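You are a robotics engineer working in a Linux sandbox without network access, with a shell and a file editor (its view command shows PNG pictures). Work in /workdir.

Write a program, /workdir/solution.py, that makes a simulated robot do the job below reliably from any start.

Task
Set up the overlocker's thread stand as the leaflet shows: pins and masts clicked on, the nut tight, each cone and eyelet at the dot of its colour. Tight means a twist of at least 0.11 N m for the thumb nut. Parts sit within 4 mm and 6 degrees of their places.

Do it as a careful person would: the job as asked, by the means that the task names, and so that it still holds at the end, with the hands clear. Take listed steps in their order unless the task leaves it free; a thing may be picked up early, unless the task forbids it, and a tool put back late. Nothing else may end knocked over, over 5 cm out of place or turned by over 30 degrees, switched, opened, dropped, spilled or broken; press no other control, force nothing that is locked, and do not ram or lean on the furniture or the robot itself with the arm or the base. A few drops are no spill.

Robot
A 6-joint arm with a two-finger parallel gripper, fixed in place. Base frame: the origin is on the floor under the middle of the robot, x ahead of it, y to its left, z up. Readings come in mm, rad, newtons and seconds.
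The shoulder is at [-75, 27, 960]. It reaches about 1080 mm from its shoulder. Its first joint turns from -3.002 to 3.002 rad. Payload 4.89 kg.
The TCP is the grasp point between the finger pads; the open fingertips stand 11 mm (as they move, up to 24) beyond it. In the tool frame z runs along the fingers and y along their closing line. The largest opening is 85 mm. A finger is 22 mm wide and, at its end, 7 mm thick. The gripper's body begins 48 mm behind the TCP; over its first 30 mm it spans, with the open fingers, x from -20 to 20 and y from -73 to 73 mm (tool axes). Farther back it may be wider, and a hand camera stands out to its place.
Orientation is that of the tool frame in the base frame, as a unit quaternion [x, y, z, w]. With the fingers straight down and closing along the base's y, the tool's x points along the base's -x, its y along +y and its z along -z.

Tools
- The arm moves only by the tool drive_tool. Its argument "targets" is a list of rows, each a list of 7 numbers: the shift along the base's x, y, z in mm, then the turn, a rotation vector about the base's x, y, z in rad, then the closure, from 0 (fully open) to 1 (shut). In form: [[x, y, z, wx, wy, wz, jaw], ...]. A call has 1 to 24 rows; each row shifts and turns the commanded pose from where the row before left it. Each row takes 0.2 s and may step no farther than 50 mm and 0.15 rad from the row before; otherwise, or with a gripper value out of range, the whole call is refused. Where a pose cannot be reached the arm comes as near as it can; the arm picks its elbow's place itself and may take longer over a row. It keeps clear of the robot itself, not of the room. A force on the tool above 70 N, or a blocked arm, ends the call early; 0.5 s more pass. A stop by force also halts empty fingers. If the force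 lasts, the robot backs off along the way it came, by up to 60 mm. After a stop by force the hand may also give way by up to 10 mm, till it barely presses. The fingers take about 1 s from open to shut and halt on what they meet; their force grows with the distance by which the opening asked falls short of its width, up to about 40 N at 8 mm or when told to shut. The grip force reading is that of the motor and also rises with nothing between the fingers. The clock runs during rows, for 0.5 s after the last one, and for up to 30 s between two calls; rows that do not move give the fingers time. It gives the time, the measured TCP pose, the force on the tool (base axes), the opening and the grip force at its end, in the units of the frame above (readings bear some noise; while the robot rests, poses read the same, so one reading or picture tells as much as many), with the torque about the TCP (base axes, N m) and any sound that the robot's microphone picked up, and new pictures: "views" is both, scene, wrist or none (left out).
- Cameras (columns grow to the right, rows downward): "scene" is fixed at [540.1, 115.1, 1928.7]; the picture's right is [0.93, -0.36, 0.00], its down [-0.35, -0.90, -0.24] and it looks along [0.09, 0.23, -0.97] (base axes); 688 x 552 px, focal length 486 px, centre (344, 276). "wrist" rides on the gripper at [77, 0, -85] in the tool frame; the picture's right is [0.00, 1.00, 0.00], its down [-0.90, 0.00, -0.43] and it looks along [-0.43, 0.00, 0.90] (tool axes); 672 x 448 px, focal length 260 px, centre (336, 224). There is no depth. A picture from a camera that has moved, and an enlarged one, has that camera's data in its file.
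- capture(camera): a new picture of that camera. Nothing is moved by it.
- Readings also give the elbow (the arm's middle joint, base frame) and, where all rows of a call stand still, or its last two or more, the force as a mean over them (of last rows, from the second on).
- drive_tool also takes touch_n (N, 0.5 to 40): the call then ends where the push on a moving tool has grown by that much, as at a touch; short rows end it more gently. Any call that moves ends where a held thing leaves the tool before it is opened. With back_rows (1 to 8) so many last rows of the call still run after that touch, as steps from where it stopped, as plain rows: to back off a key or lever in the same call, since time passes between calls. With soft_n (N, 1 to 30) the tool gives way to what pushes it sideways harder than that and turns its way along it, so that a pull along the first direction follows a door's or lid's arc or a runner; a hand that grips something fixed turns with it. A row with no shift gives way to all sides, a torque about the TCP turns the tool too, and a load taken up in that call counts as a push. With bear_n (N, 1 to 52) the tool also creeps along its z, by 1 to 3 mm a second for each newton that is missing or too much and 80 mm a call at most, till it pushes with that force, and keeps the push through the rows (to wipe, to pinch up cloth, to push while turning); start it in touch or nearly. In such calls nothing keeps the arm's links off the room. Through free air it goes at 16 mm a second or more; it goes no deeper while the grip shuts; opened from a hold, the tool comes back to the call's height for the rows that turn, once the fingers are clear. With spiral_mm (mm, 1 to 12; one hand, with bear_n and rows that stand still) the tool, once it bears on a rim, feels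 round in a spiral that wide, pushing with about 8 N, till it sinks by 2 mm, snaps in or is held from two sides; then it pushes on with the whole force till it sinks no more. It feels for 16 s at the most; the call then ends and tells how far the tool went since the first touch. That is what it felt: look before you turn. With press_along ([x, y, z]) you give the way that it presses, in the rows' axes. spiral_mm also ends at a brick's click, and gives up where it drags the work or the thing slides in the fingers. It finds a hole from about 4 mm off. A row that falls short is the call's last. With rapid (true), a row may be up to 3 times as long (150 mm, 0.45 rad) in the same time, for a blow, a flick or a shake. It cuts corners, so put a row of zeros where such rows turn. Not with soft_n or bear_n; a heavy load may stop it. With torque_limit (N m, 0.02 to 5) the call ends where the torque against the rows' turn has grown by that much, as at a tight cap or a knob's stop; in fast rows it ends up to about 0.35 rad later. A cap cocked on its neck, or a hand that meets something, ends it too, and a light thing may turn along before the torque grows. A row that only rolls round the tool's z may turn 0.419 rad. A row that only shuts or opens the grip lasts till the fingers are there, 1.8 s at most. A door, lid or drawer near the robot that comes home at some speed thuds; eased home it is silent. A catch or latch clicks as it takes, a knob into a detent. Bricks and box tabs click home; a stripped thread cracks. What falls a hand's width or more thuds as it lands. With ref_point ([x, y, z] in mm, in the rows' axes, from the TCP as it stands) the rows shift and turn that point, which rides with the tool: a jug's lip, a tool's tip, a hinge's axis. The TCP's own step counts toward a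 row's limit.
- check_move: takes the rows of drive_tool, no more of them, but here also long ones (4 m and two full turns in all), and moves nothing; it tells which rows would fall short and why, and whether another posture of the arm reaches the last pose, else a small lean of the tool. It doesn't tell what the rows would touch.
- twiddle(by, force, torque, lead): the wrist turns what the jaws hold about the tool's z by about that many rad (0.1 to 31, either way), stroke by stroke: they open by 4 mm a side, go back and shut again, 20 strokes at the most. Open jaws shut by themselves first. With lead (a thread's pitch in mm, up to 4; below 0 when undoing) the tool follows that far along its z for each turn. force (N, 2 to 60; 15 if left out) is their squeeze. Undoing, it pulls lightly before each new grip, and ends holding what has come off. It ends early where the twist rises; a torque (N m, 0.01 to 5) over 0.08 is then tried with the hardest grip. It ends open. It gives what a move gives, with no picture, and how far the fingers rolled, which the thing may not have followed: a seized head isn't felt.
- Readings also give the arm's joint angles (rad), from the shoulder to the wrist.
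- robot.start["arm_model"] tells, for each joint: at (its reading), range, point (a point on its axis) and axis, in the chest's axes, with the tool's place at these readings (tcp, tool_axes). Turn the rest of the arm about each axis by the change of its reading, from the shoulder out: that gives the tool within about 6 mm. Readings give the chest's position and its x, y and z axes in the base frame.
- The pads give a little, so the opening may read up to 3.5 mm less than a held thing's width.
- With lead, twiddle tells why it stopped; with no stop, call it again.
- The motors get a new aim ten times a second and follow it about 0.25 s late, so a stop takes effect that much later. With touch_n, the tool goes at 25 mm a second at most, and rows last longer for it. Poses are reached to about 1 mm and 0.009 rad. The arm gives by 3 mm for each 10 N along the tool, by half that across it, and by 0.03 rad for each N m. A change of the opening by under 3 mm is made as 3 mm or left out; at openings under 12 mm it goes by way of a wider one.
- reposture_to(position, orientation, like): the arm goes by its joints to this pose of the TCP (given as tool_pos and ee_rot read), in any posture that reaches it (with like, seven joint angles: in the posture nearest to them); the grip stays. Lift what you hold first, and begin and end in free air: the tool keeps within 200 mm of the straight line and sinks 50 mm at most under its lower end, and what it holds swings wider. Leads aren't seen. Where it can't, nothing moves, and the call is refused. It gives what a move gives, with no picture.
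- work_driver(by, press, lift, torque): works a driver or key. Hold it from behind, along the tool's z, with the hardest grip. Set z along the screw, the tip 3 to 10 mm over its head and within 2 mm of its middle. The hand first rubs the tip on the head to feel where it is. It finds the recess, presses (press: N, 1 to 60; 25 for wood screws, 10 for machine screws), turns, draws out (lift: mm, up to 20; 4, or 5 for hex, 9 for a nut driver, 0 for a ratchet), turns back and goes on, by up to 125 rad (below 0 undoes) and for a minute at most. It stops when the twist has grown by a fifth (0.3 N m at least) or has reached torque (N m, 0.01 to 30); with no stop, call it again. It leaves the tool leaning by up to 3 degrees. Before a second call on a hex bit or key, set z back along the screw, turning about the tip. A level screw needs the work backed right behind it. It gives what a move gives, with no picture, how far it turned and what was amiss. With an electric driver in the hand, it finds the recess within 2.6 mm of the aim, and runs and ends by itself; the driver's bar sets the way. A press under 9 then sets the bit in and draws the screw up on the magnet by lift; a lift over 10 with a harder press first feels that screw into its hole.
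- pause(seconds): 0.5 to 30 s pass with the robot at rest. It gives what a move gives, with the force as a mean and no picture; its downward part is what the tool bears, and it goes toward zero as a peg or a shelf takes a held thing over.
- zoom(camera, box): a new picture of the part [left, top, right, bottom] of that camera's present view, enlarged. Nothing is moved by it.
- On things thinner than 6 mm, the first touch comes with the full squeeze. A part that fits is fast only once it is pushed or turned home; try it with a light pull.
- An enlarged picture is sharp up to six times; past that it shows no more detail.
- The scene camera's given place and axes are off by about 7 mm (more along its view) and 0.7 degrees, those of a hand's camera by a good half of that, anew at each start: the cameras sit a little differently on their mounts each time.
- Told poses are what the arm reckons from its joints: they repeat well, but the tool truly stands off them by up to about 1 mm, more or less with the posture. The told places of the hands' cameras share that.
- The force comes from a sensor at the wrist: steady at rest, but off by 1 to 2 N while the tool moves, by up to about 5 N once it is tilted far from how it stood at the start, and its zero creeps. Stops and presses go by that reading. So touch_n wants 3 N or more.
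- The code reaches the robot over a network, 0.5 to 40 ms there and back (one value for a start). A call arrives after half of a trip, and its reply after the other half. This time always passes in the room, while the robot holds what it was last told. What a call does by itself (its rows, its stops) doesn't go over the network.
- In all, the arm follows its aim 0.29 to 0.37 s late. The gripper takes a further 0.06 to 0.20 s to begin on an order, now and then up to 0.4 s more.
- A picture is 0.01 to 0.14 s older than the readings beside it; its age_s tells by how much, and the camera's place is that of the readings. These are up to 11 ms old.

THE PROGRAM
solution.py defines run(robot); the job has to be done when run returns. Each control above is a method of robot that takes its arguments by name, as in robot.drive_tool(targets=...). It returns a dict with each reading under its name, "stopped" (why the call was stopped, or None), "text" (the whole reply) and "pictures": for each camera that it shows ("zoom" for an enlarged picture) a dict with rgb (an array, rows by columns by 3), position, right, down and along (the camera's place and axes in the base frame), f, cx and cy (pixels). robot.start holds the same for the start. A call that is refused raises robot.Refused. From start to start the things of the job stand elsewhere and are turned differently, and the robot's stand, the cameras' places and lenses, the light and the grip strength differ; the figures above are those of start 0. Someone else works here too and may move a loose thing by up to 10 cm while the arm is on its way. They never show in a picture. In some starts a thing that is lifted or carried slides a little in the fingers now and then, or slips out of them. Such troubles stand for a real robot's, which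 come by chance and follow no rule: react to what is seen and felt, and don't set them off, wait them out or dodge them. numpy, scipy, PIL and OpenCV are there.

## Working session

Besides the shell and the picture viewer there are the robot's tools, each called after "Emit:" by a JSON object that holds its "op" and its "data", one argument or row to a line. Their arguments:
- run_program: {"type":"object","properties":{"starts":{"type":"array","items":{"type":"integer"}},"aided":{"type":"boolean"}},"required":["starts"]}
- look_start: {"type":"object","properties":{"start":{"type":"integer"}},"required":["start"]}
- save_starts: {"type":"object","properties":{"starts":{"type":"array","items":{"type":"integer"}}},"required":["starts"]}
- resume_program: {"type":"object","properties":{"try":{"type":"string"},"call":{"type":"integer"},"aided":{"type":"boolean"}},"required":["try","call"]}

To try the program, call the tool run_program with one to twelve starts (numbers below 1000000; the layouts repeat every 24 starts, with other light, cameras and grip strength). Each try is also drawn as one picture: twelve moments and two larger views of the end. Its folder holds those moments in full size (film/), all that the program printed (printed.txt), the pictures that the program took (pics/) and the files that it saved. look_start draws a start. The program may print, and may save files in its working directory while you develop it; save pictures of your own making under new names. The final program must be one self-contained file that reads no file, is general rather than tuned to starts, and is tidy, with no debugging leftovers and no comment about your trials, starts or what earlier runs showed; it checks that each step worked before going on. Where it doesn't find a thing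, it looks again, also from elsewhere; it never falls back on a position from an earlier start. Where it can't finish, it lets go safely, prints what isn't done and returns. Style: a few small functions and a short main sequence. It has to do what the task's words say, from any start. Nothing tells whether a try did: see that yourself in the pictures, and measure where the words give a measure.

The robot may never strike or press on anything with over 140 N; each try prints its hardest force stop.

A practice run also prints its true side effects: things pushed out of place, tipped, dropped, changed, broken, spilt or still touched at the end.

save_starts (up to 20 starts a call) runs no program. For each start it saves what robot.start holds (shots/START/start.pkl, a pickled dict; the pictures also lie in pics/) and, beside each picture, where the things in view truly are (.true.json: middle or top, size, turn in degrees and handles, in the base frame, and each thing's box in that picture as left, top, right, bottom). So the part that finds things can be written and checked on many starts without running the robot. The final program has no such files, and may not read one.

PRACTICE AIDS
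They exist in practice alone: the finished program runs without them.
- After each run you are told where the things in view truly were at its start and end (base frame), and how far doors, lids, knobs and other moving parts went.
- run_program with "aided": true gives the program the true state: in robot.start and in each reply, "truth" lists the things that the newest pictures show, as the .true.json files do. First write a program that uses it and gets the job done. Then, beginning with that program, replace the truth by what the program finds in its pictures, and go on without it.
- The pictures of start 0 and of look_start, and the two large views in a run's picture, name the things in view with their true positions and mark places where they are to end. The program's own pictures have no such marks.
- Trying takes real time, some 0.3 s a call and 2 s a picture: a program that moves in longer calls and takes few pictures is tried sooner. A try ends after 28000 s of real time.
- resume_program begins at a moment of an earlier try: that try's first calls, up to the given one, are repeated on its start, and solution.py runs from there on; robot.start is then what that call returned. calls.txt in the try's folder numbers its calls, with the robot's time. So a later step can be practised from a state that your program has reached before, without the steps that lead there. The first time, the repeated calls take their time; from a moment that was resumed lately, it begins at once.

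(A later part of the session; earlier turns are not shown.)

Emit:
{"op": "run_program", "data": {
  "starts": [36,39,41,20,21,22,23,83],
  "aided": false
}}

```text
start 36: the program ran to its end; ended at 1029 s after 495 calls; force stops 0; side effects: none; picture: runs/034_start36/film.png
truly, at the start (base frame, mm): thread stand base middle [590.0, 412.0, 756.0], turned -45.0 degrees; cone holder middle [760.0, 231.0, 756.0], turned 56.0 degrees; thread cone middle [341.0, 689.0, 795.0], turned -100.0 degrees; cone holder middle [803.0, -50.0, 756.0], turned -41.0 degrees; thread cone middle [361.0, 535.0, 795.0], turned -17.0 degrees; cone holder middle [682.0, 533.0, 756.0], turned -178.0 degrees; thread cone middle [587.0, 648.0, 795.0], turned -38.0 degrees; cone holder middle [775.0, 130.0, 756.0], turned 50.0 degrees; thread cone middle [189.0, 667.0, 795.0], turned -82.0 degrees; thread guide bar middle [563.0, 231.0, 746.0], turned -59.0 degrees; long mast middle [908.0, 248.0, 752.0], turned 100.0 degrees; mast extension middle [718.0, 104.0, 796.0], turned -39.0 degrees; spool pin middle [105.0, 562.0, 747.0], turned -66.0 degrees; spool pin middle [257.0, 560.0, 773.0], turned -73.0 degrees; spool pin middle [226.0, 474.0, 748.0], turned 163.0 degrees; spool pin middle [329.0, 410.0, 748.0], turned -156.0 degrees
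truly, at the end (base frame, mm): thread stand base middle [590.0, 412.0, 756.0], turned -45.0 degrees; cone holder middle [554.0, 430.0, 780.0], turned 41.0 degrees; thread cone middle [500.0, 487.0, 807.0], turned -145.0 degrees; cone holder middle [663.0, 320.0, 780.0], turned -11.0 degrees; thread cone middle [555.0, 431.0, 807.0], turned -51.0 degrees; cone holder middle [609.0, 375.0, 780.0], turned 151.0 degrees; thread cone middle [609.0, 376.0, 807.0], turned -67.0 degrees; cone holder middle [498.0, 486.0, 780.0], turned 68.0 degrees; thread cone middle [664.0, 321.0, 807.0], turned -127.0 degrees; thread guide bar middle [622.0, 444.0, 950.0], turned -45.0 degrees; long mast middle [627.0, 448.0, 815.0], turned -45.0 degrees; mast extension middle [627.0, 448.0, 911.0], turned 45.0 degrees; thumb nut middle [627.0, 448.0, 964.0], turned -72.0 degrees
up 1 seat True lean 20->20 q [ 1.16  0.56  1.85  2.76  1.52 -0.14] -> [ 0.26  0.54  1.84  2.71  1.48 -0.25]
   confirm blue cone 0.94 [-0.4   0.23] 
   grip 48.0 slip [-0.19 -0.43  0.32] [ 0.01 -0.2   0.2 ] force [-0.8, -0.2, -0.3]
   route 21 nodes of 1980 least 20 lows [ 48  57  34  42  50  58  34  42  49  57 127]
   hold 0.94 slide -0.0 216
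   base 0.94 [-0.6  -0.85  0.21]
   touch [-0.02  0.22 -0.  ] [-0.7, 0.1, -0.2] [0.04, -0.22, 0.03]
   base 0.98 [ 0.28  0.56 -0.18]
   confirm blue cone 0.90 [-0.25  0.6 ] 
@call 432 clock 901.1 real 1532 cpu 199
   examine red cone 0.95 [586.71 647.76 795.37] moved [ 0.  -1.5  0. ] 
   plan red cone cost 15 w 48 askew 0.0 up 1 seat True lean 20->20 q [ 0.72  0.84  1.31  2.5   1.55 -0.06] -> [0.42 0.52 1.88 2.74 1.62 0.15]
   confirm red cone 0.90 [0.37 0.64] 
   grip 48.0 slip [-0.28 -0.09  0.52] [-0.13 -0.12 -0.02] force [-1.0, -0.1, 0.3]
   route 15 nodes of 970 least 24 lows [ 49  49  70  89 104 116 124 127]
   hold 0.94 slide 0.3 216
   base 0.92 [-0.97 -0.1   0.31]
   touch [ 0.3  -0.28  0.22] [-0.5, 0.2, 0.3] [-0.01, -0.09, 0.0]
   base 0.98 [ 1.06 -0.02 -0.33]
   confirm red cone 0.88 [-0.06  0.53] 
@call 452 clock 944.1 real 1591 cpu 210
   examine green cone 0.97 [361.11 535.16 795.37] moved [ 0.  -1.5  0. ] 
   plan green cone cost 15 w 48 askew 0.0 up 1 seat True lean 20->20 q [0.85 0.45 2.04 2.85 1.59 0.06] -> [0.55 0.51 1.9  2.74 1.67 0.27]
   confirm green cone 0.93 [0.52 0.57] 
   grip 48.0 slip [-0.08  0.09  0.42] [-0.08  0.    0.15] force [-1.0, 0.7, 0.1]
   route 9 nodes of 397 least 19 lows [ 44  65  86 107 127]
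   hold 0.86 slide -3.9 213
   base 0.96 [-0.06 -0.32  0.21]
   touch [-0.31 -0.01  0.83] [-1.1, 1.1, 0.7] [-0.13, -0.12, -0.03]
   base 0.98 [-0.04  0.61 -0.21]
   confirm green cone 0.85 [1.32 0.55] 
@call 474 clock 984.8 real 1642 cpu 219
   examine yellow cone 0.91 [340.89 689.71 795.37] moved [0. 0. 0.] 
   plan yellow cone cost 15 w 48 askew 0.0 up 1 seat True lean 20->20 q [ 1.    0.67  1.65  2.66  1.55 -0.05] -> [0.69 0.51 1.88 2.71 1.71 0.4 ]
   confirm yellow cone 0.86 [0.08 0.42] 
   grip 47.5 slip [ 0.49 -0.08 -0.38] [ 0.25  0.07 -0.02] force [-1.6, 0.3, 0.4]
   route 12 nodes of 782 least 25 lows [44 64 50 65 79 91]
   hold 0.92 slide 0.2 214
   base 0.95 [-0.13 -0.11  0.02]
   touch [0.57 0.24 0.08] [-0.8, 0.2, 0.0] [0.0, -0.18, -0.03]
   base 0.98 [0.14 0.4  0.02]
   confirm yellow cone 0.77 [-0.14 -0.15] 
The thread stand is set up.
end calls 495 real 1704 cpu 228 mem 507

start 39: the program ran to its end; ended at 1851 s after 677 calls; force stops 0; side effects: none; picture: runs/034_start39/film.png
truly, at the start (base frame, mm): thread stand base middle [710.0, 600.0, 756.0], turned 53.0 degrees; cone holder middle [802.0, 438.0, 756.0], turned -8.0 degrees; thread cone middle [340.0, 833.0, 795.0], turned -52.0 degrees; cone holder middle [765.0, 83.0, 756.0], turned 46.0 degrees; thread cone middle [469.0, 597.0, 795.0], turned -158.0 degrees; cone holder middle [793.0, 313.0, 756.0], turned 122.0 degrees; thread cone middle [595.0, 712.0, 795.0], turned -149.0 degrees; cone holder middle [823.0, -42.0, 756.0], turned 171.0 degrees; thread cone middle [422.0, 764.0, 795.0], turned -124.0 degrees; thread guide bar middle [652.0, 253.0, 746.0], turned -19.0 degrees; long mast middle [986.0, 216.0, 752.0], turned -121.0 degrees; mast extension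 middle [871.0, 120.0, 796.0], turned -33.0 degrees; spool pin middle [197.0, 669.0, 748.0], turned 120.0 degrees; spool pin middle [331.0, 687.0, 748.0], turned -84.0 degrees; spool pin middle [417.0, 437.0, 748.0], turned 110.0 degrees; spool pin middle [506.0, 373.0, 749.0], turned -100.0 degrees
truly, at the end (base frame, mm): thread stand base middle [693.0, 581.0, 756.0], turned 54.0 degrees; cone holder middle [802.0, 438.0, 756.0], turned -8.0 degrees; thread cone middle [340.0, 833.0, 795.0], turned -52.0 degrees; cone holder middle [765.0, 83.0, 756.0], turned 46.0 degrees; thread cone middle [469.0, 597.0, 795.0], turned -158.0 degrees; cone holder middle [793.0, 313.0, 756.0], turned 122.0 degrees; thread cone middle [595.0, 712.0, 795.0], turned -149.0 degrees; cone holder middle [823.0, -42.0, 756.0], turned 171.0 degrees; thread cone middle [422.0, 764.0, 795.0], turned -124.0 degrees; thread guide bar middle [652.0, 253.0, 746.0], turned -19.0 degrees; long mast middle [986.0, 216.0, 752.0], turned -121.0 degrees; mast extension middle [871.0, 120.0, 796.0], turned -33.0 degrees; spool pin middle [681.0, 542.0, 785.0], turned -22.0 degrees; spool pin middle [726.0, 605.0, 785.0], turned 9.0 degrees; spool pin middle [772.0, 669.0, 785.0], turned -157.0 degrees; spool pin middle [519.0, 397.0, 748.0], turned -42.0 degrees
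1659.6 real 1989 cpu 457
   look round [508.29 405.2  749.9 ] call 620
      sighting white [518.29 425.2  757.28] 0.52
      fit spool pin 0.85 [522.29 434.64 756.02]
   sought spool pin 0.85 [508.26 405.22 750.86] slant 99 
   settled [508.26 405.22 749.9 ] slant 98 astray False seat False 
      on seat spool pin [0.68 0.65 0.7 ]
      on seat spool pin [0.63]
      on seat spool pin [0.65]
   follow guide bar 0.57 bare 0.09
   examine spool pin 0.89 [508.26 405.22 749.9 ] moved [0. 0. 0.] 
   examine guide bar 0.97 [655.6  259.76 747.28] moved [0. 0. 0.] 
   drag spool pin at [510.4  404.6  780.15] along [-0.21 -0.37 -0.91] by [-38.97  22.5    0.  ]
   dragged [471.8 426.5 777.9] [1.3, -1.0, 2.9] None
   look round [469.43 426.97 749.9 ] call 642
      sighting white [504.43 431.97 757.28] 0.53
      fit spool pin 0.86 [510.31 440.09 756.05]
   sought spool pin 0.86 [500.23 409.05 751.17] slant 98 
   settled [500.23 409.05 749.9 ] slant 98 astray False seat False 
      on seat spool pin [0.63 0.68 0.67]
      on seat spool pin [0.73 0.68]
      on seat spool pin [0.65]
@call 642 clock 1748.3 real 2076 cpu 477
   look round [500.23 409.05 749.9 ] call 653
      sighting white [505.23 434.05 757.28] 0.53
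      fit spool pin 0.84 [510.66 439.56 756.02]
   sought spool pin 0.84 [500.59 408.56 750.86] slant 99 
   settled [500.59 408.56 749.9 ] slant 98 astray False seat False 
      on seat spool pin [0.67 0.69 0.68]
      on seat spool pin [0.65 0.66]
      on seat spool pin [0.69 0.64]
   follow guide bar 0.56 bare 0.09
   examine spool pin 0.89 [500.59 408.56 749.9 ] moved [0. 0. 0.] 
   examine guide bar 0.97 [655.27 259.88 747.28] moved [0. 0. 0.] 
   drag spool pin at [499.18 409.52 780.15] along [-0.21 -0.37 -0.91] by [ 38.97 -22.5    0.  ]
   dragged [538.4 385.9 778.2] [1.1, -1.0, 2.5] None
   look round [539.46 385.57 749.9 ] call 675
      sighting white [534.46 415.57 757.28] 0.52
      fit spool pin 0.85 [541.47 423.59 755.44]
   sought spool pin 0.85 [520.3  398.81 750.28] slant 99 
   settled [520.3  398.81 749.9 ] slant 98 astray False seat False 
      on seat spool pin [0.67 0.56 0.72]
      on seat spool pin [0.57]
      on seat spool pin []
Not done: spool pin not on, cone holder not on, cone holder not on, cone holder not on, cone holder not on, long mast not on, mast extension not on, guide bar not on, thumb nut not on, yellow cone not on, green cone not on, red cone not on, blue cone not on.
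end calls 677 real 2174 cpu 498 mem 480

start 41: the program ran to its end; ended at 1167 s after 551 calls; force stops 0; side effects: none; picture: runs/034_start41/film.png
truly, at the start (base frame, mm): thread stand base middle [707.0, 515.0, 756.0], turned -43.0 degrees; cone holder middle [762.0, 278.0, 756.0], turned 129.0 degrees; thread cone middle [466.0, 937.0, 795.0], turned 129.0 degrees; cone holder middle [845.0, -23.0, 756.0], turned 171.0 degrees; thread cone middle [482.0, 612.0, 795.0], turned -49.0 degrees; cone holder middle [743.0, 144.0, 756.0], turned -54.0 degrees; thread cone middle [483.0, 772.0, 795.0], turned 152.0 degrees; cone holder middle [1007.0, 194.0, 756.0], turned -127.0 degrees; thread cone middle [370.0, 715.0, 795.0], turned -103.0 degrees; thread guide bar middle [597.0, 264.0, 746.0], turned 127.0 degrees; long mast middle [841.0, 249.0, 752.0], turned -136.0 degrees; mast extension middle [767.0, 85.0, 796.0], turned -40.0 degrees; spool pin middle [152.0, 748.0, 748.0], turned -176.0 degrees; spool pin middle [292.0, 635.0, 748.0], turned -136.0 degrees; spool pin middle [273.0, 535.0, 748.0], turned -128.0 degrees; spool pin middle [332.0, 483.0, 749.0], turned -167.0 degrees
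truly, at the end (base frame, mm): thread stand base middle [688.0, 500.0, 756.0], turned -41.0 degrees; cone holder middle [709.0, 464.0, 780.0], turned 102.0 degrees; thread cone middle [592.0, 568.0, 807.0], turned 72.0 degrees; cone holder middle [767.0, 413.0, 780.0], turned -155.0 degrees; thread cone middle [651.0, 517.0, 807.0], turned -75.0 degrees; cone holder middle [650.0, 516.0, 780.0], turned -126.0 degrees; thread cone middle [709.0, 465.0, 807.0], turned 111.0 degrees; cone holder middle [592.0, 567.0, 780.0], turned -138.0 degrees; thread cone middle [766.0, 413.0, 807.0], turned -130.0 degrees; thread guide bar middle [717.0, 533.0, 950.0], turned -41.0 degrees; long mast middle [722.0, 538.0, 815.0], turned -41.0 degrees; mast extension middle [722.0, 538.0, 911.0], turned 48.0 degrees; thumb nut middle [722.0, 538.0, 964.0], turned -29.0 degrees
0.0 up 1 seat True lean 20->20 q [ 0.98  0.73  1.52  2.6   1.55 -0.06] -> [ 0.34  0.79  1.38  2.5   1.49 -0.23]
   confirm blue cone 0.93 [0.13 0.06] 
   grip 47.2 slip [-0.19 -0.22  0.09] [-0.04 -0.1  -0.07] force [1.1, -0.8, 0.2]
   route 18 nodes of 1182 least 20 lows [41 52 62 40 51 61 39 49 91]
   hold 0.95 slide -0.2 212
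   base 0.94 [0.37 0.24 0.27]
   touch [ 0.16  0.04 -0.42] [0.5, -0.4, 0.2] [0.02, 0.06, 0.06]
   base 0.99 [ 0.41  0.32 -0.09]
   confirm blue cone 0.91 [-0.23  0.89] 
@call 483 clock 1030.4 real 1745 cpu 218
   examine red cone 0.86 [484.2  772.07 795.3 ] moved [0. 0. 0.] 
   plan red cone cost 15 w 48 askew 0.0 up 1 seat True lean 20->20 q [ 0.9   0.94  1.12  2.4   1.52 -0.14] -> [0.47 0.76 1.44 2.54 1.62 0.13]
   confirm red cone 0.89 [0.45 0.56] 
   grip 47.9 slip [-0.39  0.13  0.69] [-0.25 -0.22 -0.  ] force [0.8, -0.2, 0.5]
   route 17 nodes of 954 least 21 lows [ 44  44  59  41  55  35  46  55 127]
   hold 0.92 slide 0.1 215
   base 0.92 [-0.37  0.01  0.09]
   touch [-0.03  0.2   0.15] [1.2, 0.3, 0.2] [-0.03, 0.13, 0.07]
   base 0.98 [ 0.38 -0.05 -0.19]
   confirm red cone 0.84 [-0.57  0.61] 
@call 506 clock 1075.5 real 1799 cpu 228
   examine green cone 0.97 [481.35 611.78 795.3 ] moved [ 0.  -1.5  0. ] 
   plan green cone cost 15 w 48 askew 0.0 up 1 seat True lean 20->20 q [0.79 0.67 1.64 2.66 1.57 0.  ] -> [0.57 0.73 1.48 2.55 1.66 0.24]
   confirm green cone 0.92 [0.22 0.37] 
   grip 48.2 slip [ 0.    0.42 -0.41] [-0.43  0.17 -0.44] force [0.6, 0.0, 0.1]
   route 9 nodes of 329 least 25 lows [ 43  64  86 107 127]
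   hold 0.90 slide 0.2 215
   base 0.96 [-0.33 -0.    0.09]
   touch [0.93 0.17 0.16] [1.1, 0.2, -0.2] [-0.03, 0.09, 0.07]
   base 0.98 [ 0.4  -0.14 -0.14]
   confirm green cone 0.85 [1.34 0.84] 
@call 527 clock 1115.4 real 1847 cpu 238
   examine yellow cone 0.94 [465.55 936.79 795.3 ] moved [-1.5  0.   0. ] 
   plan yellow cone cost 28 w 48 askew 0.0 up 1 seat True lean 30->30 q [ 0.99  1.34  0.4   2.23  1.41 -0.28] -> [0.7  0.73 1.59 2.81 1.76 0.34]
   confirm yellow cone 0.86 [-0.29  0.92] 
   grip 48.2 slip [ 0.13  0.15 -0.03] [-0.16  0.05  0.12] force [0.8, -0.7, -0.3]
   route 17 nodes of 1050 least 11 lows [ 43  59  43  58  38  48  56  61 127]
   hold 0.93 slide 0.2 225
   base 0.96 [-0.26  0.12  0.07]
   touch [0.5  0.38 0.16] [1.2, -0.3, -0.7] [0.06, 0.04, 0.1]
   base 0.98 [-0.08 -0.1  -0.03]
   confirm yellow cone 0.79 [-0.16  0.56] 
The thread stand is set up.
end calls 551 real 1905 cpu 245 mem 479

start 20: the program ran to its end; ended at 1156 s after 555 calls; force stops 0; side effects: none; picture: runs/034_start20/film.png
truly, at the start (base frame, mm): thread stand base middle [547.0, 590.0, 756.0], turned -135.0 degrees; cone holder middle [819.0, 126.0, 756.0], turned -132.0 degrees; thread cone middle [249.0, 927.0, 795.0], turned 56.0 degrees; cone holder middle [680.0, 509.0, 756.0], turned 69.0 degrees; thread cone middle [361.0, 727.0, 795.0], turned -140.0 degrees; cone holder middle [831.0, 417.0, 756.0], turned -145.0 degrees; thread cone middle [489.0, 799.0, 795.0], turned 23.0 degrees; cone holder middle [813.0, 280.0, 756.0], turned 21.0 degrees; thread cone middle [209.0, 816.0, 795.0], turned 59.0 degrees; thread guide bar middle [605.0, 326.0, 746.0], turned -90.0 degrees; long mast middle [902.0, 334.0, 752.0], turned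 -13.0 degrees; mast extension middle [716.0, 229.0, 796.0], turned -79.0 degrees; spool pin middle [130.0, 717.0, 748.0], turned -149.0 degrees; spool pin middle [276.0, 758.0, 748.0], turned 172.0 degrees; spool pin middle [222.0, 658.0, 749.0], turned -137.0 degrees; spool pin middle [408.0, 436.0, 749.0], turned 121.0 degrees
truly, at the end (base frame, mm): thread stand base middle [547.0, 590.0, 756.0], turned -135.0 degrees; cone holder middle [621.0, 682.0, 780.0], turned -87.0 degrees; thread cone middle [621.0, 681.0, 807.0], turned -49.0 degrees; cone holder middle [456.0, 517.0, 780.0], turned 85.0 degrees; thread cone middle [566.0, 627.0, 807.0], turned 144.0 degrees; cone holder middle [510.0, 572.0, 780.0], turned -160.0 degrees; thread cone middle [509.0, 573.0, 807.0], turned -53.0 degrees; cone holder middle [565.0, 627.0, 780.0], turned 22.0 degrees; thread cone middle [456.0, 517.0, 807.0], turned -31.0 degrees; thread guide bar middle [578.0, 560.0, 950.0], turned -135.0 degrees; long mast middle [583.0, 554.0, 815.0], turned -135.0 degrees; mast extension middle [583.0, 554.0, 911.0], turned -45.0 degrees; thumb nut middle [583.0, 554.0, 964.0], turned -71.0 degrees
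 w 48 askew 0.0 up 1 seat True lean 20->20 q [ 1.22  1.12  0.76  2.22  1.54 -0.09] -> [0.82 1.11 0.67 1.86 1.91 1.34]
   confirm yellow cone 0.88 [-0.25  0.3 ] 
   grip 47.1 slip [ 0.18 -0.47  0.46] [-0.27  0.2   0.02] force [0.1, -0.3, 0.8]
   route 20 nodes of 986 least 18 lows [45 51 59 63 36 47 59 40 40 87]
   hold 0.92 slide -0.3 211
   base 0.94 [-1.27 -0.4  -0.32]
   touch [-0.01  0.02 -0.12] [-0.5, 0.4, -0.8] [-0.05, -0.08, -0.02]
   base 0.97 [ 0.5  -0.62  0.38]
   confirm yellow cone 0.90 [ 1.   -1.38] 
@call 488 clock 1015.2 real 1668 cpu 227
   examine green cone 0.97 [361.06 726.62 794.53] moved [0. 0. 0.] 
   plan green cone cost 16 w 48 askew 0.0 up 1 seat True lean 20->20 q [ 1.    0.75  1.5   2.59  1.55 -0.04] -> [0.82 0.85 1.21 2.23 1.88 1.05]
   confirm green cone 0.92 [-0.3   0.31] 
   grip 48.1 slip [ 0.4  -0.18 -0.24] [-0.17  0.09  0.05] force [-0.1, -0.2, 0.8]
   route 9 nodes of 244 least 25 lows [ 50  63  80 102 127]
   hold 0.90 slide -0.5 213
   base 0.93 [-0.45  0.5  -0.38]
   touch [ 0.3   0.71 -0.43] [-0.2, 0.0, 0.2] [0.01, -0.06, -0.03]
   base 0.98 [ 0.74 -0.05  0.3 ]
   confirm green cone 0.83 [-0.23  0.67] 
@call 510 clock 1061.3 real 1731 cpu 236
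   examine red cone 0.94 [490.02 799.54 794.53] moved [1.5 0.  0. ] 
   plan red cone cost 16 w 48 askew 0.0 up 1 seat True lean 20->20 q [ 0.92  1.01  0.98  2.33  1.53 -0.12] -> [0.82 0.69 1.51 2.37 1.88 1.06]
   confirm red cone 0.90 [-0.16 -1.45] 
   grip 48.1 slip [0.15 0.11 0.36] [ 0.03 -0.19 -0.17] force [0.0, -0.1, 1.2]
   route 9 nodes of 339 least 22 lows [ 50  35  54  74 128]
   hold 0.89 slide -1.2 212
   base 0.96 [-0.49 -0.17 -0.21]
   touch [ 0.17  0.77 -1.38] [-0.3, 0.4, 0.0] [-0.02, -0.06, -0.02]
   base 0.98 [ 0.46 -0.19  0.23]
   confirm red cone 0.83 [-1.47  1.69] 
@call 533 clock 1107.5 real 1784 cpu 245
   examine blue cone 0.97 [209.21 815.13 794.53] moved [ 0.  -1.5  0. ] 
   plan blue cone cost 16 w 48 askew 0.0 up 1 seat True lean 20->20 q [ 1.22  0.83  1.33  2.51  1.54 -0.08] -> [0.83 0.55 1.77 2.48 1.88 1.06]
   confirm blue cone 0.94 [ 0.33 -0.5 ] 
   grip 47.7 slip [ 0.03 -0.11 -0.24] [ 0.33  0.23 -0.13] force [0.3, 0.1, 1.2]
   route 14 nodes of 774 least 21 lows [43 54 34 47 60 74 88]
   hold 0.91 slide -0.7 210
   base 0.95 [ 0.01 -0.03 -0.05]
   touch [ 0.31  0.44 -0.82] [-0.5, 0.2, -0.4] [0.01, -0.12, -0.01]
   base 0.98 [-0.09  0.06  0.  ]
   confirm blue cone 0.85 [0.58 0.37] 
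The thread stand is set up.
end calls 555 real 1845 cpu 254 mem 506

start 21: the program ran to its end; ended at 1152 s after 537 calls; force stops 0; side effects: none; picture: runs/034_start21/film.png
truly, at the start (base frame, mm): thread stand base middle [521.0, 588.0, 756.0], turned 44.0 degrees; cone holder middle [687.0, 465.0, 756.0], turned -119.0 degrees; thread cone middle [289.0, 817.0, 795.0], turned -13.0 degrees; cone holder middle [743.0, 285.0, 756.0], turned -12.0 degrees; thread cone middle [342.0, 636.0, 795.0], turned 65.0 degrees; cone holder middle [797.0, 403.0, 756.0], turned 179.0 degrees; thread cone middle [423.0, 747.0, 795.0], turned -13.0 degrees; cone holder middle [578.0, 437.0, 756.0], turned 103.0 degrees; thread cone middle [228.0, 712.0, 795.0], turned 54.0 degrees; thread guide bar middle [584.0, 213.0, 746.0], turned -41.0 degrees; long mast middle [1017.0, 239.0, 752.0], turned -41.0 degrees; mast extension middle [868.0, 211.0, 796.0], turned -53.0 degrees; spool pin middle [157.0, 618.0, 748.0], turned -111.0 degrees; spool pin middle [199.0, 648.0, 773.0], turned -36.0 degrees; spool pin middle [214.0, 586.0, 748.0], turned 170.0 degrees; spool pin middle [274.0, 554.0, 749.0], turned -150.0 degrees
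truly, at the end (base frame, mm): thread stand base middle [521.0, 589.0, 756.0], turned 44.0 degrees; cone holder middle [558.0, 606.0, 780.0], turned -105.0 degrees; thread cone middle [448.0, 497.0, 807.0], turned 31.0 degrees; cone holder middle [614.0, 661.0, 780.0], turned 18.0 degrees; thread cone middle [503.0, 552.0, 807.0], turned 110.0 degrees; cone holder middle [503.0, 552.0, 780.0], turned -152.0 degrees; thread cone middle [559.0, 606.0, 807.0], turned 32.0 degrees; thread cone middle [614.0, 662.0, 807.0], turned 114.0 degrees; thread guide bar middle [490.0, 620.0, 950.0], turned 45.0 degrees; long mast middle [485.0, 625.0, 815.0], turned -136.0 degrees; mast extension middle [485.0, 625.0, 911.0], turned -46.0 degrees; thumb nut middle [485.0, 625.0, 964.0], turned -82.0 degrees
1 0.11] -> [ 0.62  0.98  0.91  1.93  1.22 -1.46]
   confirm blue cone 0.93 [0.35 0.93] 
   grip 48.4 slip [-0.59  0.45 -0.23] [-0.01 -0.24  0.17] force [-1.3, -0.6, 1.1]
   route 25 nodes of 1979 least 18 lows [ 42  45  47  53  60  36  46  56  36  49  56  56 128]
   hold 0.88 slide 0.0 218
   base 0.93 [0.6  0.01 0.06]
   touch [ 0.28  0.27 -0.1 ] [-1.4, 1.0, 0.8] [-0.15, -0.24, 0.06]
   base 0.98 [-0.24  0.37 -0.19]
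   confirm blue cone 0.90 [-0.18  0.99] 
@call 471 clock 999.0 real 1722 cpu 215
   examine red cone 0.94 [423.63 747.72 794.82] moved [-1.5 -1.5  0. ] 
   plan red cone cost 16 w 48 askew 0.0 up 1 seat True lean 20->20 q [ 0.94  0.83  1.32  2.5   1.54 -0.1 ] -> [ 0.61  0.76  1.36  2.25  1.24 -1.19]
   confirm red cone 0.91 [-1.69  0.31] 
   grip 47.2 slip [ 0.01  0.51 -0.23] [0.03 0.2  0.08] force [-1.1, -0.2, 1.8]
   route 16 nodes of 930 least 21 lows [ 41  41  78 122 135 149 165 150]
   hold 0.92 slide -0.0 214
   base 0.92 [-0.16 -0.23  0.17]
   touch [ 0.16 -0.02  0.07] [-1.2, 1.1, 1.3] [-0.2, -0.2, 0.04]
   base 0.98 [-0.13  0.31 -0.22]
   confirm red cone 0.85 [ 0.66 -1.21] 
@call 493 clock 1048.3 real 1781 cpu 227
   examine green cone 0.97 [342.22 636.24 794.82] moved [1.5 1.5 0. ] 
   plan green cone cost 16 w 48 askew 0.0 up 1 seat True lean 20->20 q [ 0.95  0.59  1.8   2.74  1.54 -0.09] -> [ 0.59  0.61  1.64  2.37  1.24 -1.21]
   confirm green cone 0.93 [0.25 0.32] 
   grip 48.0 slip [ 0.6  -0.81  0.57] [0.35 0.13 0.  ] force [-0.4, -0.4, 1.7]
   route 17 nodes of 1047 least 17 lows [ 44  44  52  63  44  59  76  96 128]
   hold 0.91 slide 0.0 216
   base 0.96 [0.02 0.17 0.16]
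   touch [ 0.6  -0.01  0.01] [-1.2, 0.0, 0.7] [-0.06, -0.2, 0.02]
   base 0.98 [-0.1   0.17 -0.15]
   confirm green cone 0.85 [1.16 0.01] 
@call 515 clock 1099.0 real 1844 cpu 240
   examine yellow cone 0.92 [289.37 817.57 794.82] moved [-1.5  0.   0. ] 
   plan yellow cone cost 16 w 48 askew 0.0 up 1 seat True lean 20->20 q [1.15 0.88 1.24 2.46 1.6  0.09] -> [ 0.56  0.46  1.89  2.47  1.24 -1.24]
   confirm yellow cone 0.88 [-1.41  0.26] 
   grip 47.2 slip [-0.61  0.54 -0.13] [0.25 0.04 0.14] force [-1.4, 0.0, 1.3]
   route 18 nodes of 1672 least 24 lows [ 49  59  37  47  57  66  75 115 123]
   hold 0.94 slide -0.4 214
   base 0.95 [-0.12  0.26  0.07]
   touch [ 0.96 -0.15 -0.14] [-1.4, 0.9, 1.7] [-0.13, -0.23, 0.02]
   base 0.98 [ 0.06  0.14 -0.04]
   confirm yellow cone 0.87 [ 1.26 -0.41] 
The thread stand is set up.
end calls 537 real 1907 cpu 251 mem 498

start 22: the program ran to its end; ended at 1059 s after 523 calls; force stops 0; side effects: none; picture: runs/034_start22/film.png
truly, at the start (base frame, mm): thread stand base middle [564.0, 448.0, 756.0], turned -46.0 degrees; cone holder middle [1017.0, 163.0, 756.0], turned -119.0 degrees; thread cone middle [477.0, 860.0, 795.0], turned 121.0 degrees; cone holder middle [716.0, 214.0, 756.0], turned -102.0 degrees; thread cone middle [365.0, 588.0, 795.0], turned -8.0 degrees; cone holder middle [623.0, 57.0, 756.0], turned -171.0 degrees; thread cone middle [543.0, 716.0, 795.0], turned -146.0 degrees; cone holder middle [714.0, 492.0, 756.0], turned 117.0 degrees; thread cone middle [325.0, 745.0, 795.0], turned 107.0 degrees; thread guide bar middle [510.0, 282.0, 746.0], turned -50.0 degrees; long mast middle [883.0, 62.0, 752.0], turned 130.0 degrees; mast extension middle [834.0, 251.0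, 796.0], turned -65.0 degrees; spool pin middle [143.0, 682.0, 748.0], turned -159.0 degrees; spool pin middle [238.0, 648.0, 748.0], turned -132.0 degrees; spool pin middle [296.0, 462.0, 748.0], turned -39.0 degrees; spool pin middle [353.0, 436.0, 749.0], turned 35.0 degrees
truly, at the end (base frame, mm): thread stand base middle [564.0, 448.0, 756.0], turned -46.0 degrees; cone holder middle [474.0, 523.0, 780.0], turned -120.0 degrees; thread cone middle [474.0, 524.0, 807.0], turned 74.0 degrees; cone holder middle [581.0, 410.0, 780.0], turned -103.0 degrees; thread cone middle [528.0, 468.0, 807.0], turned -39.0 degrees; cone holder middle [528.0, 467.0, 780.0], turned -157.0 degrees; thread cone middle [581.0, 411.0, 807.0], turned -177.0 degrees; cone holder middle [636.0, 355.0, 780.0], turned 101.0 degrees; thread cone middle [636.0, 356.0, 807.0], turned 76.0 degrees; thread guide bar middle [596.0, 478.0, 950.0], turned -46.0 degrees; long mast middle [601.0, 483.0, 815.0], turned 134.0 degrees; mast extension middle [601.0, 483.0, 911.0], turned -46.0 degrees; thumb nut middle [601.0, 483.0, 964.0], turned -152.0 degrees
w 0.0 up 1 seat True lean 20->20 q [1.06 0.76 1.47 2.58 1.58 0.01] -> [ 0.33  0.53  1.86  2.73  1.51 -0.16]
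   confirm blue cone 0.94 [0.11 0.66] 
   grip 47.2 slip [-0.01 -0.19  0.11] [-0.27  0.03  0.03] force [0.6, 0.4, 0.5]
   route 21 nodes of 1612 least 20 lows [ 44  44  57  38  50  60  38  46  53  59 127]
   hold 0.94 slide -0.3 211
   base 0.94 [-0.81  0.2   0.34]
   touch [-0.07  0.73 -0.13] [1.4, 0.1, 0.5] [0.0, 0.24, 0.05]
   base 0.98 [ 1.12  0.1  -0.32]
   confirm blue cone 0.89 [0.23 1.91] 
@call 458 clock 930.4 real 1554 cpu 204
   examine red cone 0.87 [544.05 718.57 794.98] moved [0.  1.5 0. ] 
   plan red cone cost 15 w 48 askew 0.0 up 1 seat True lean 20->20 q [0.83 0.91 1.18 2.43 1.58 0.04] -> [0.5  0.52 1.87 2.73 1.66 0.24]
   confirm red cone 0.88 [ 0.   -0.46] 
   grip 47.7 slip [-0.06 -0.61  0.41] [-0.03  0.17  0.13] force [0.9, 0.1, 0.2]
   route 23 nodes of 1250 least 20 lows [ 44  44  44  44  34  53  37  50  54  61  63 127]
   hold 0.89 slide -0.5 211
   base 0.92 [-1.14 -0.13  0.25]
   touch [ 0.52  0.12 -0.44] [1.1, 0.1, 0.4] [-0.01, 0.2, 0.02]
   base 0.98 [ 0.93  0.21 -0.25]
   confirm red cone 0.87 [-0.92  0.98] 
@call 479 clock 975.6 real 1613 cpu 215
   examine green cone 0.96 [366.28 588.55 794.98] moved [0. 0. 0.] 
   plan green cone cost 15 w 48 askew 0.0 up 1 seat True lean 20->20 q [0.9  0.54 1.89 2.78 1.61 0.11] -> [0.63 0.52 1.86 2.71 1.7  0.36]
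   confirm green cone 0.93 [0.59 0.82] 
   grip 48.0 slip [0.56 0.19 0.11] [ 0.14  0.26 -0.31] force [1.3, -0.2, 0.4]
   route 9 nodes of 357 least 25 lows [ 43  66  88 108 127]
   hold 0.94 slide -0.1 215
   base 0.95 [-0.61 -0.02  0.15]
   touch [ 0.19  0.6  -0.01] [1.7, -0.4, -0.3] [0.09, 0.2, 0.05]
   base 0.98 [ 0.79  0.24 -0.14]
   confirm green cone 0.84 [0.47 1.16] 
@call 500 clock 1015.1 real 1670 cpu 225
   examine yellow cone 0.87 [477.35 860.2  794.98] moved [-1.5 -6.   0. ] 
   plan yellow cone cost 15 w 48 askew 0.0 up 1 seat True lean 20->20 q [ 0.97  1.16  0.67  2.18  1.55 -0.07] -> [0.76 0.54 1.83 2.67 1.74 0.49]
   confirm yellow cone 0.87 [-0.39 -0.94] 
   grip 48.8 slip [ 0.31 -0.29 -0.29] [ 0.13 -0.02  0.22] force [0.7, -0.4, 0.1]
   route 16 nodes of 1254 least 16 lows [42 33 53 38 52 61 66 97]
   hold 0.84 slide -0.4 213
   base 0.95 [-0.07 -0.05 -0.02]
   touch [ 0.94  0.88 -0.4 ] [1.6, 0.0, 0.1] [0.01, 0.21, 0.03]
   base 0.98 [0.19 0.15 0.01]
   confirm yellow cone 0.84 [0.17 0.8 ] 
The thread stand is set up.
end calls 523 real 1719 cpu 231 mem 523

start 23: the program ran to its end; ended at 1285 s after 613 calls; force stops 0; side effects: none; picture: runs/034_start23/film.png
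truly, at the start (base frame, mm): thread stand base middle [708.0, 431.0, 756.0], turned 133.0 degrees; cone holder middle [708.0, 220.0, 756.0], turned -153.0 degrees; thread cone middle [382.0, 805.0, 795.0], turned 15.0 degrees; cone holder middle [677.0, 128.0, 756.0], turned -97.0 degrees; thread cone middle [422.0, 531.0, 795.0], turned 157.0 degrees; cone holder middle [1029.0, 68.0, 756.0], turned -132.0 degrees; thread cone middle [453.0, 723.0, 795.0], turned 152.0 degrees; cone holder middle [985.0, 279.0, 756.0], turned -148.0 degrees; thread cone middle [353.0, 634.0, 795.0], turned -111.0 degrees; thread guide bar middle [527.0, 356.0, 746.0], turned 139.0 degrees; long mast middle [847.0, 197.0, 752.0], turned 16.0 degrees; mast extension middle [962.0, 140.0, 796.0], turned -51.0 degrees; spool pin middle [253.0, 790.0, 748.0], turned 153.0 degrees; spool pin middle [259.0, 594.0, 748.0], turned -102.0 degrees; spool pin middle [304.0, 509.0, 748.0], turned 82.0 degrees; spool pin middle [359.0, 446.0, 748.0], turned 179.0 degrees
truly, at the end (base frame, mm): thread stand base middle [708.0, 431.0, 756.0], turned 133.0 degrees; cone holder middle [744.0, 412.0, 780.0], turned -169.0 degrees; thread cone middle [796.0, 356.0, 807.0], turned -153.0 degrees; cone holder middle [797.0, 355.0, 780.0], turned -85.0 degrees; thread cone middle [744.0, 411.0, 807.0], turned 5.0 degrees; cone holder middle [691.0, 468.0, 780.0], turned -118.0 degrees; thread cone middle [690.0, 468.0, 807.0], turned -16.0 degrees; cone holder middle [638.0, 525.0, 780.0], turned -164.0 degrees; thread cone middle [638.0, 526.0, 807.0], turned 83.0 degrees; thread guide bar middle [676.0, 401.0, 950.0], turned 133.0 degrees; long mast middle [671.0, 396.0, 815.0], turned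 -137.0 degrees; mast extension middle [671.0, 396.0, 911.0], turned -47.0 degrees; spool pin middle [691.0, 468.0, 785.0], turned -168.0 degrees; spool pin middle [798.0, 355.0, 785.0], turned 178.0 degrees; spool pin middle [744.0, 411.0, 785.0], turned -168.0 degrees; thumb nut middle [671.0, 396.0, 964.0], turned 164.0 degrees
1 seat True lean 20->20 q [ 1.03  0.91  1.17  2.43  1.57 -0.01] -> [0.37 1.11 0.6  1.48 1.84 2.27]
   confirm yellow cone 0.87 [-0.49  0.66] 
   grip 47.2 slip [0.04 0.12 0.22] [-0.2   0.22 -0.19] force [1.4, -0.3, 1.3]
   route 16 nodes of 573 least 20 lows [48 47 49 54 63 39 51 67]
   hold 0.91 slide -0.4 222
   base 0.93 [ 1.63  0.71 -0.34]
   touch [-0.17 -0.25 -0.31] [1.5, 0.0, 2.2] [0.07, 0.14, -0.12]
   base 0.98 [-0.25 -0.66  0.15]
   confirm yellow cone 0.87 [-2.06  1.63] 
@call 544 clock 1118.7 real 1820 cpu 241
   examine green cone 0.97 [421.82 533.37 795.58] moved [-3. -3.  0.] 
   plan green cone cost 19 w 48 askew 0.0 up 1 seat True lean 25->25 q [ 0.76  0.51  2.02  2.96  1.56 -0.02] -> [0.47 1.13 0.55 1.37 1.88 2.39]
   confirm green cone 0.93 [1.07 0.43] 
   grip 48.0 slip [0.39 0.31 0.39] [-0.05  0.39 -0.43] force [1.2, 0.1, 1.0]
   route 15 nodes of 385 least 25 lows [ 48  42  43  49  59  71  87 107]
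   hold 0.90 slide -0.0 227
   base 0.92 [ 0.4  -0.03  0.  ]
   touch [-0.27 -0.89 -0.03] [0.8, -0.4, 1.7] [0.14, 0.02, -0.08]
   base 0.98 [-0.89 -0.1   0.07]
   confirm green cone 0.93 [-1.46 -0.6 ] 
   base in [0.49]
@call 567 clock 1173.9 real 1889 cpu 256
   examine red cone 0.96 [453.33 723.62 795.58] moved [-4.5 -1.5  0. ] 
   plan red cone cost 22 w 48 askew 0.0 up 1 seat True lean 20->20 q [0.92 0.82 1.34 2.51 1.62 0.13] -> [0.52 1.07 0.65 1.41 1.73 2.68]
   confirm red cone 0.89 [0.73 0.87] 
   grip 47.2 slip [-0.09 -0.32  0.52] [0.18 0.01 0.03] force [1.3, 0.1, 1.4]
   route 14 nodes of 449 least 24 lows [43 39 42 51 61 43 63]
   hold 0.89 slide 0.0 223
   base 0.96 [ 0.3  -0.65  0.13]
   touch [-0.28  0.03 -0.08] [1.9, -0.6, 1.9] [0.14, 0.18, -0.14]
   base 0.96 [-0.33  0.02 -0.03]
   confirm red cone 0.94 [-1.79 -0.02] 
@call 588 clock 1230.9 real 1959 cpu 268
   examine blue cone 0.98 [353.17 636.25 795.58] moved [ 0.  -1.5  0. ] 
   plan blue cone cost 17 w 48 askew 0.0 up 1 seat True lean 20->20 q [ 0.93  0.59  1.79  2.73  1.53 -0.11] -> [0.63 1.03 0.74 1.48 1.78 2.53]
   confirm blue cone 0.94 [0.87 0.57] 
   grip 48.0 slip [ 0.08 -0.3  -0.28] [-0.05  0.18 -0.18] force [1.8, -0.5, 1.3]
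   route 17 nodes of 736 least 25 lows [ 43  39  40  45  54  63  42  57 107]
   hold 0.87 slide -0.4 220
   base 0.95 [ 0.43 -0.03 -0.02]
   touch [ 0.01  0.24 -0.43] [1.4, 0.0, 2.8] [0.07, 0.16, -0.12]
   base 0.98 [-0.18 -0.31  0.02]
   confirm blue cone 0.85 [-0.46  1.22] 
The thread stand is set up.
end calls 613 real 2025 cpu 277 mem 506

start 83: the program ran to its end; ended at 1831 s after 765 calls; force stops 0; side effects: none; picture: runs/034_start83/film.png
truly, at the start (base frame, mm): thread stand base middle [659.0, 328.0, 756.0], turned -42.0 degrees; cone holder middle [644.0, 130.0, 756.0], turned 63.0 degrees; thread cone middle [501.0, 741.0, 795.0], turned -52.0 degrees; cone holder middle [770.0, -53.0, 756.0], turned -71.0 degrees; thread cone middle [451.0, 536.0, 795.0], turned 25.0 degrees; cone holder middle [1042.0, 174.0, 756.0], turned 109.0 degrees; thread cone middle [591.0, 656.0, 795.0], turned 105.0 degrees; cone holder middle [746.0, 433.0, 756.0], turned -37.0 degrees; thread cone middle [412.0, 625.0, 795.0], turned 134.0 degrees; thread guide bar middle [850.0, -3.0, 746.0], turned 136.0 degrees; long mast middle [902.0, 186.0, 752.0], turned -39.0 degrees; mast extension middle [889.0, 111.0, 796.0], turned -9.0 degrees; spool pin middle [333.0, 520.0, 748.0], turned -107.0 degrees; spool pin middle [250.0, 494.0, 749.0], turned 168.0 degrees; spool pin middle [375.0, 397.0, 749.0], turned -15.0 degrees; spool pin middle [495.0, 251.0, 749.0], turned -64.0 degrees
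truly, at the end (base frame, mm): thread stand base middle [659.0, 328.0, 756.0], turned -42.0 degrees; thread cone middle [564.0, 397.0, 807.0], turned -115.0 degrees; thread cone middle [623.0, 344.0, 807.0], turned -2.0 degrees; thread cone middle [682.0, 292.0, 807.0], turned 39.0 degrees; thread cone middle [738.0, 239.0, 807.0], turned 108.0 degrees; thread guide bar middle [689.0, 360.0, 950.0], turned -42.0 degrees; long mast middle [693.0, 365.0, 815.0], turned 138.0 degrees; mast extension middle [693.0, 365.0, 911.0], turned 49.0 degrees; thumb nut middle [693.0, 365.0, 964.0], turned 153.0 degrees
n 20->20 q [ 0.85  0.62  1.74  2.7   1.5  -0.19] -> [ 0.1   0.6   1.72  2.63  1.41 -0.46]
   confirm blue cone 0.93 [0.31 0.84] 
   grip 47.2 slip [-0.27 -0.47  0.68] [-0.19 -0.03 -0.23] force [1.1, 0.2, -1.9]
   route 21 nodes of 1923 least 19 lows [ 44  44  54  64  41  51  60  37  46  55 127]
   hold 0.95 slide 0.3 220
   base 0.94 [-0.7  -0.41  0.18]
   touch [0.1  0.18 0.24] [0.7, -0.3, -1.0] [0.09, -0.06, 0.04]
   base 0.99 [ 0.25  0.25 -0.11]
   confirm blue cone 0.92 [0.79 0.19] 
@call 703 clock 1693.0 real 2454 cpu 437
   examine red cone 0.80 [393.01 797.5  795.21] moved [0.  1.5 0. ] 
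   plan red cone cost 16 w 48 askew 0.0 up 1 seat True lean 20->20 q [ 0.94  0.92  1.12  2.26  1.3  -0.86] -> [ 0.23  0.55  1.83  2.72  1.54 -0.08]
   confirm red cone 0.91 [0.03 2.  ] 
   grip 47.5 slip [ 0.44 -0.46 -0.22] [0.28 0.11 0.03] force [0.0, 0.4, -0.5]
   route 24 nodes of 2557 least 8 lows [91 34 40 45 50 54 57 60 62 64 64 96]
   hold 0.88 slide 0.4 219
   base 0.93 [-0.02 -0.05  0.07]
   touch [ 0.36 -0.29  0.72] [0.0, 0.3, -1.8] [-0.01, -0.15, 0.02]
   base 0.98 [ 0.18 -0.07 -0.08]
   confirm red cone 0.84 [ 1.59 -0.18] 
@call 724 clock 1743.5 real 2513 cpu 449
   examine green cone 0.97 [451.53 536.15 795.21] moved [0.  1.5 0. ] 
   plan green cone cost 15 w 48 askew 0.0 up 1 seat True lean 20->20 q [ 0.73  0.53  1.91  2.78  1.55 -0.05] -> [0.35 0.5  1.91 2.76 1.58 0.03]
   confirm green cone 0.92 [0.5  0.97] 
   grip 47.5 slip [-0.22  0.05  0.08] [-0.18 -0.04  0.13] force [1.2, 0.2, -1.2]
   route 11 nodes of 732 least 25 lows [ 43  62  48  65  81 127]
   hold 0.89 slide 0.4 218
   base 0.96 [-0.1   0.24  0.03]
   touch [ 0.31 -0.02  0.43] [0.3, 0.2, -1.5] [0.0, -0.17, 0.0]
   base 0.99 [ 0.33  0.41 -0.05]
   confirm green cone 0.86 [ 1.39 -0.21] 
@call 743 clock 1782.0 real 2554 cpu 457
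   examine yellow cone 0.88 [345.63 838.61 795.21] moved [0. 0. 0.] 
   plan yellow cone cost 15 w 48 askew 0.0 up 1 seat True lean 20->20 q [ 1.07  0.95  1.09  2.38  1.49 -0.23] -> [0.48 0.48 1.95 2.77 1.63 0.15]
   confirm yellow cone 0.89 [ 0.19 -0.38] 
   grip 47.5 slip [-0.2  -0.37  0.48] [-0.14 -0.12 -0.12] force [0.2, 0.2, -0.4]
   route 20 nodes of 1636 least 21 lows [43 61 45 59 39 49 56 61 64 96]
   hold 0.93 slide -3.2 216
   base 0.95 [-0.26 -0.06 -0.02]
   touch [0.33 0.36 0.51] [0.9, -0.2, -0.7] [0.04, 0.0, 0.03]
   base 0.99 [ 0.18 -0.37  0.02]
   confirm yellow cone 0.84 [0.11 0.15] 
The thread stand is set up.
end calls 765 real 2602 cpu 465 mem 462
```

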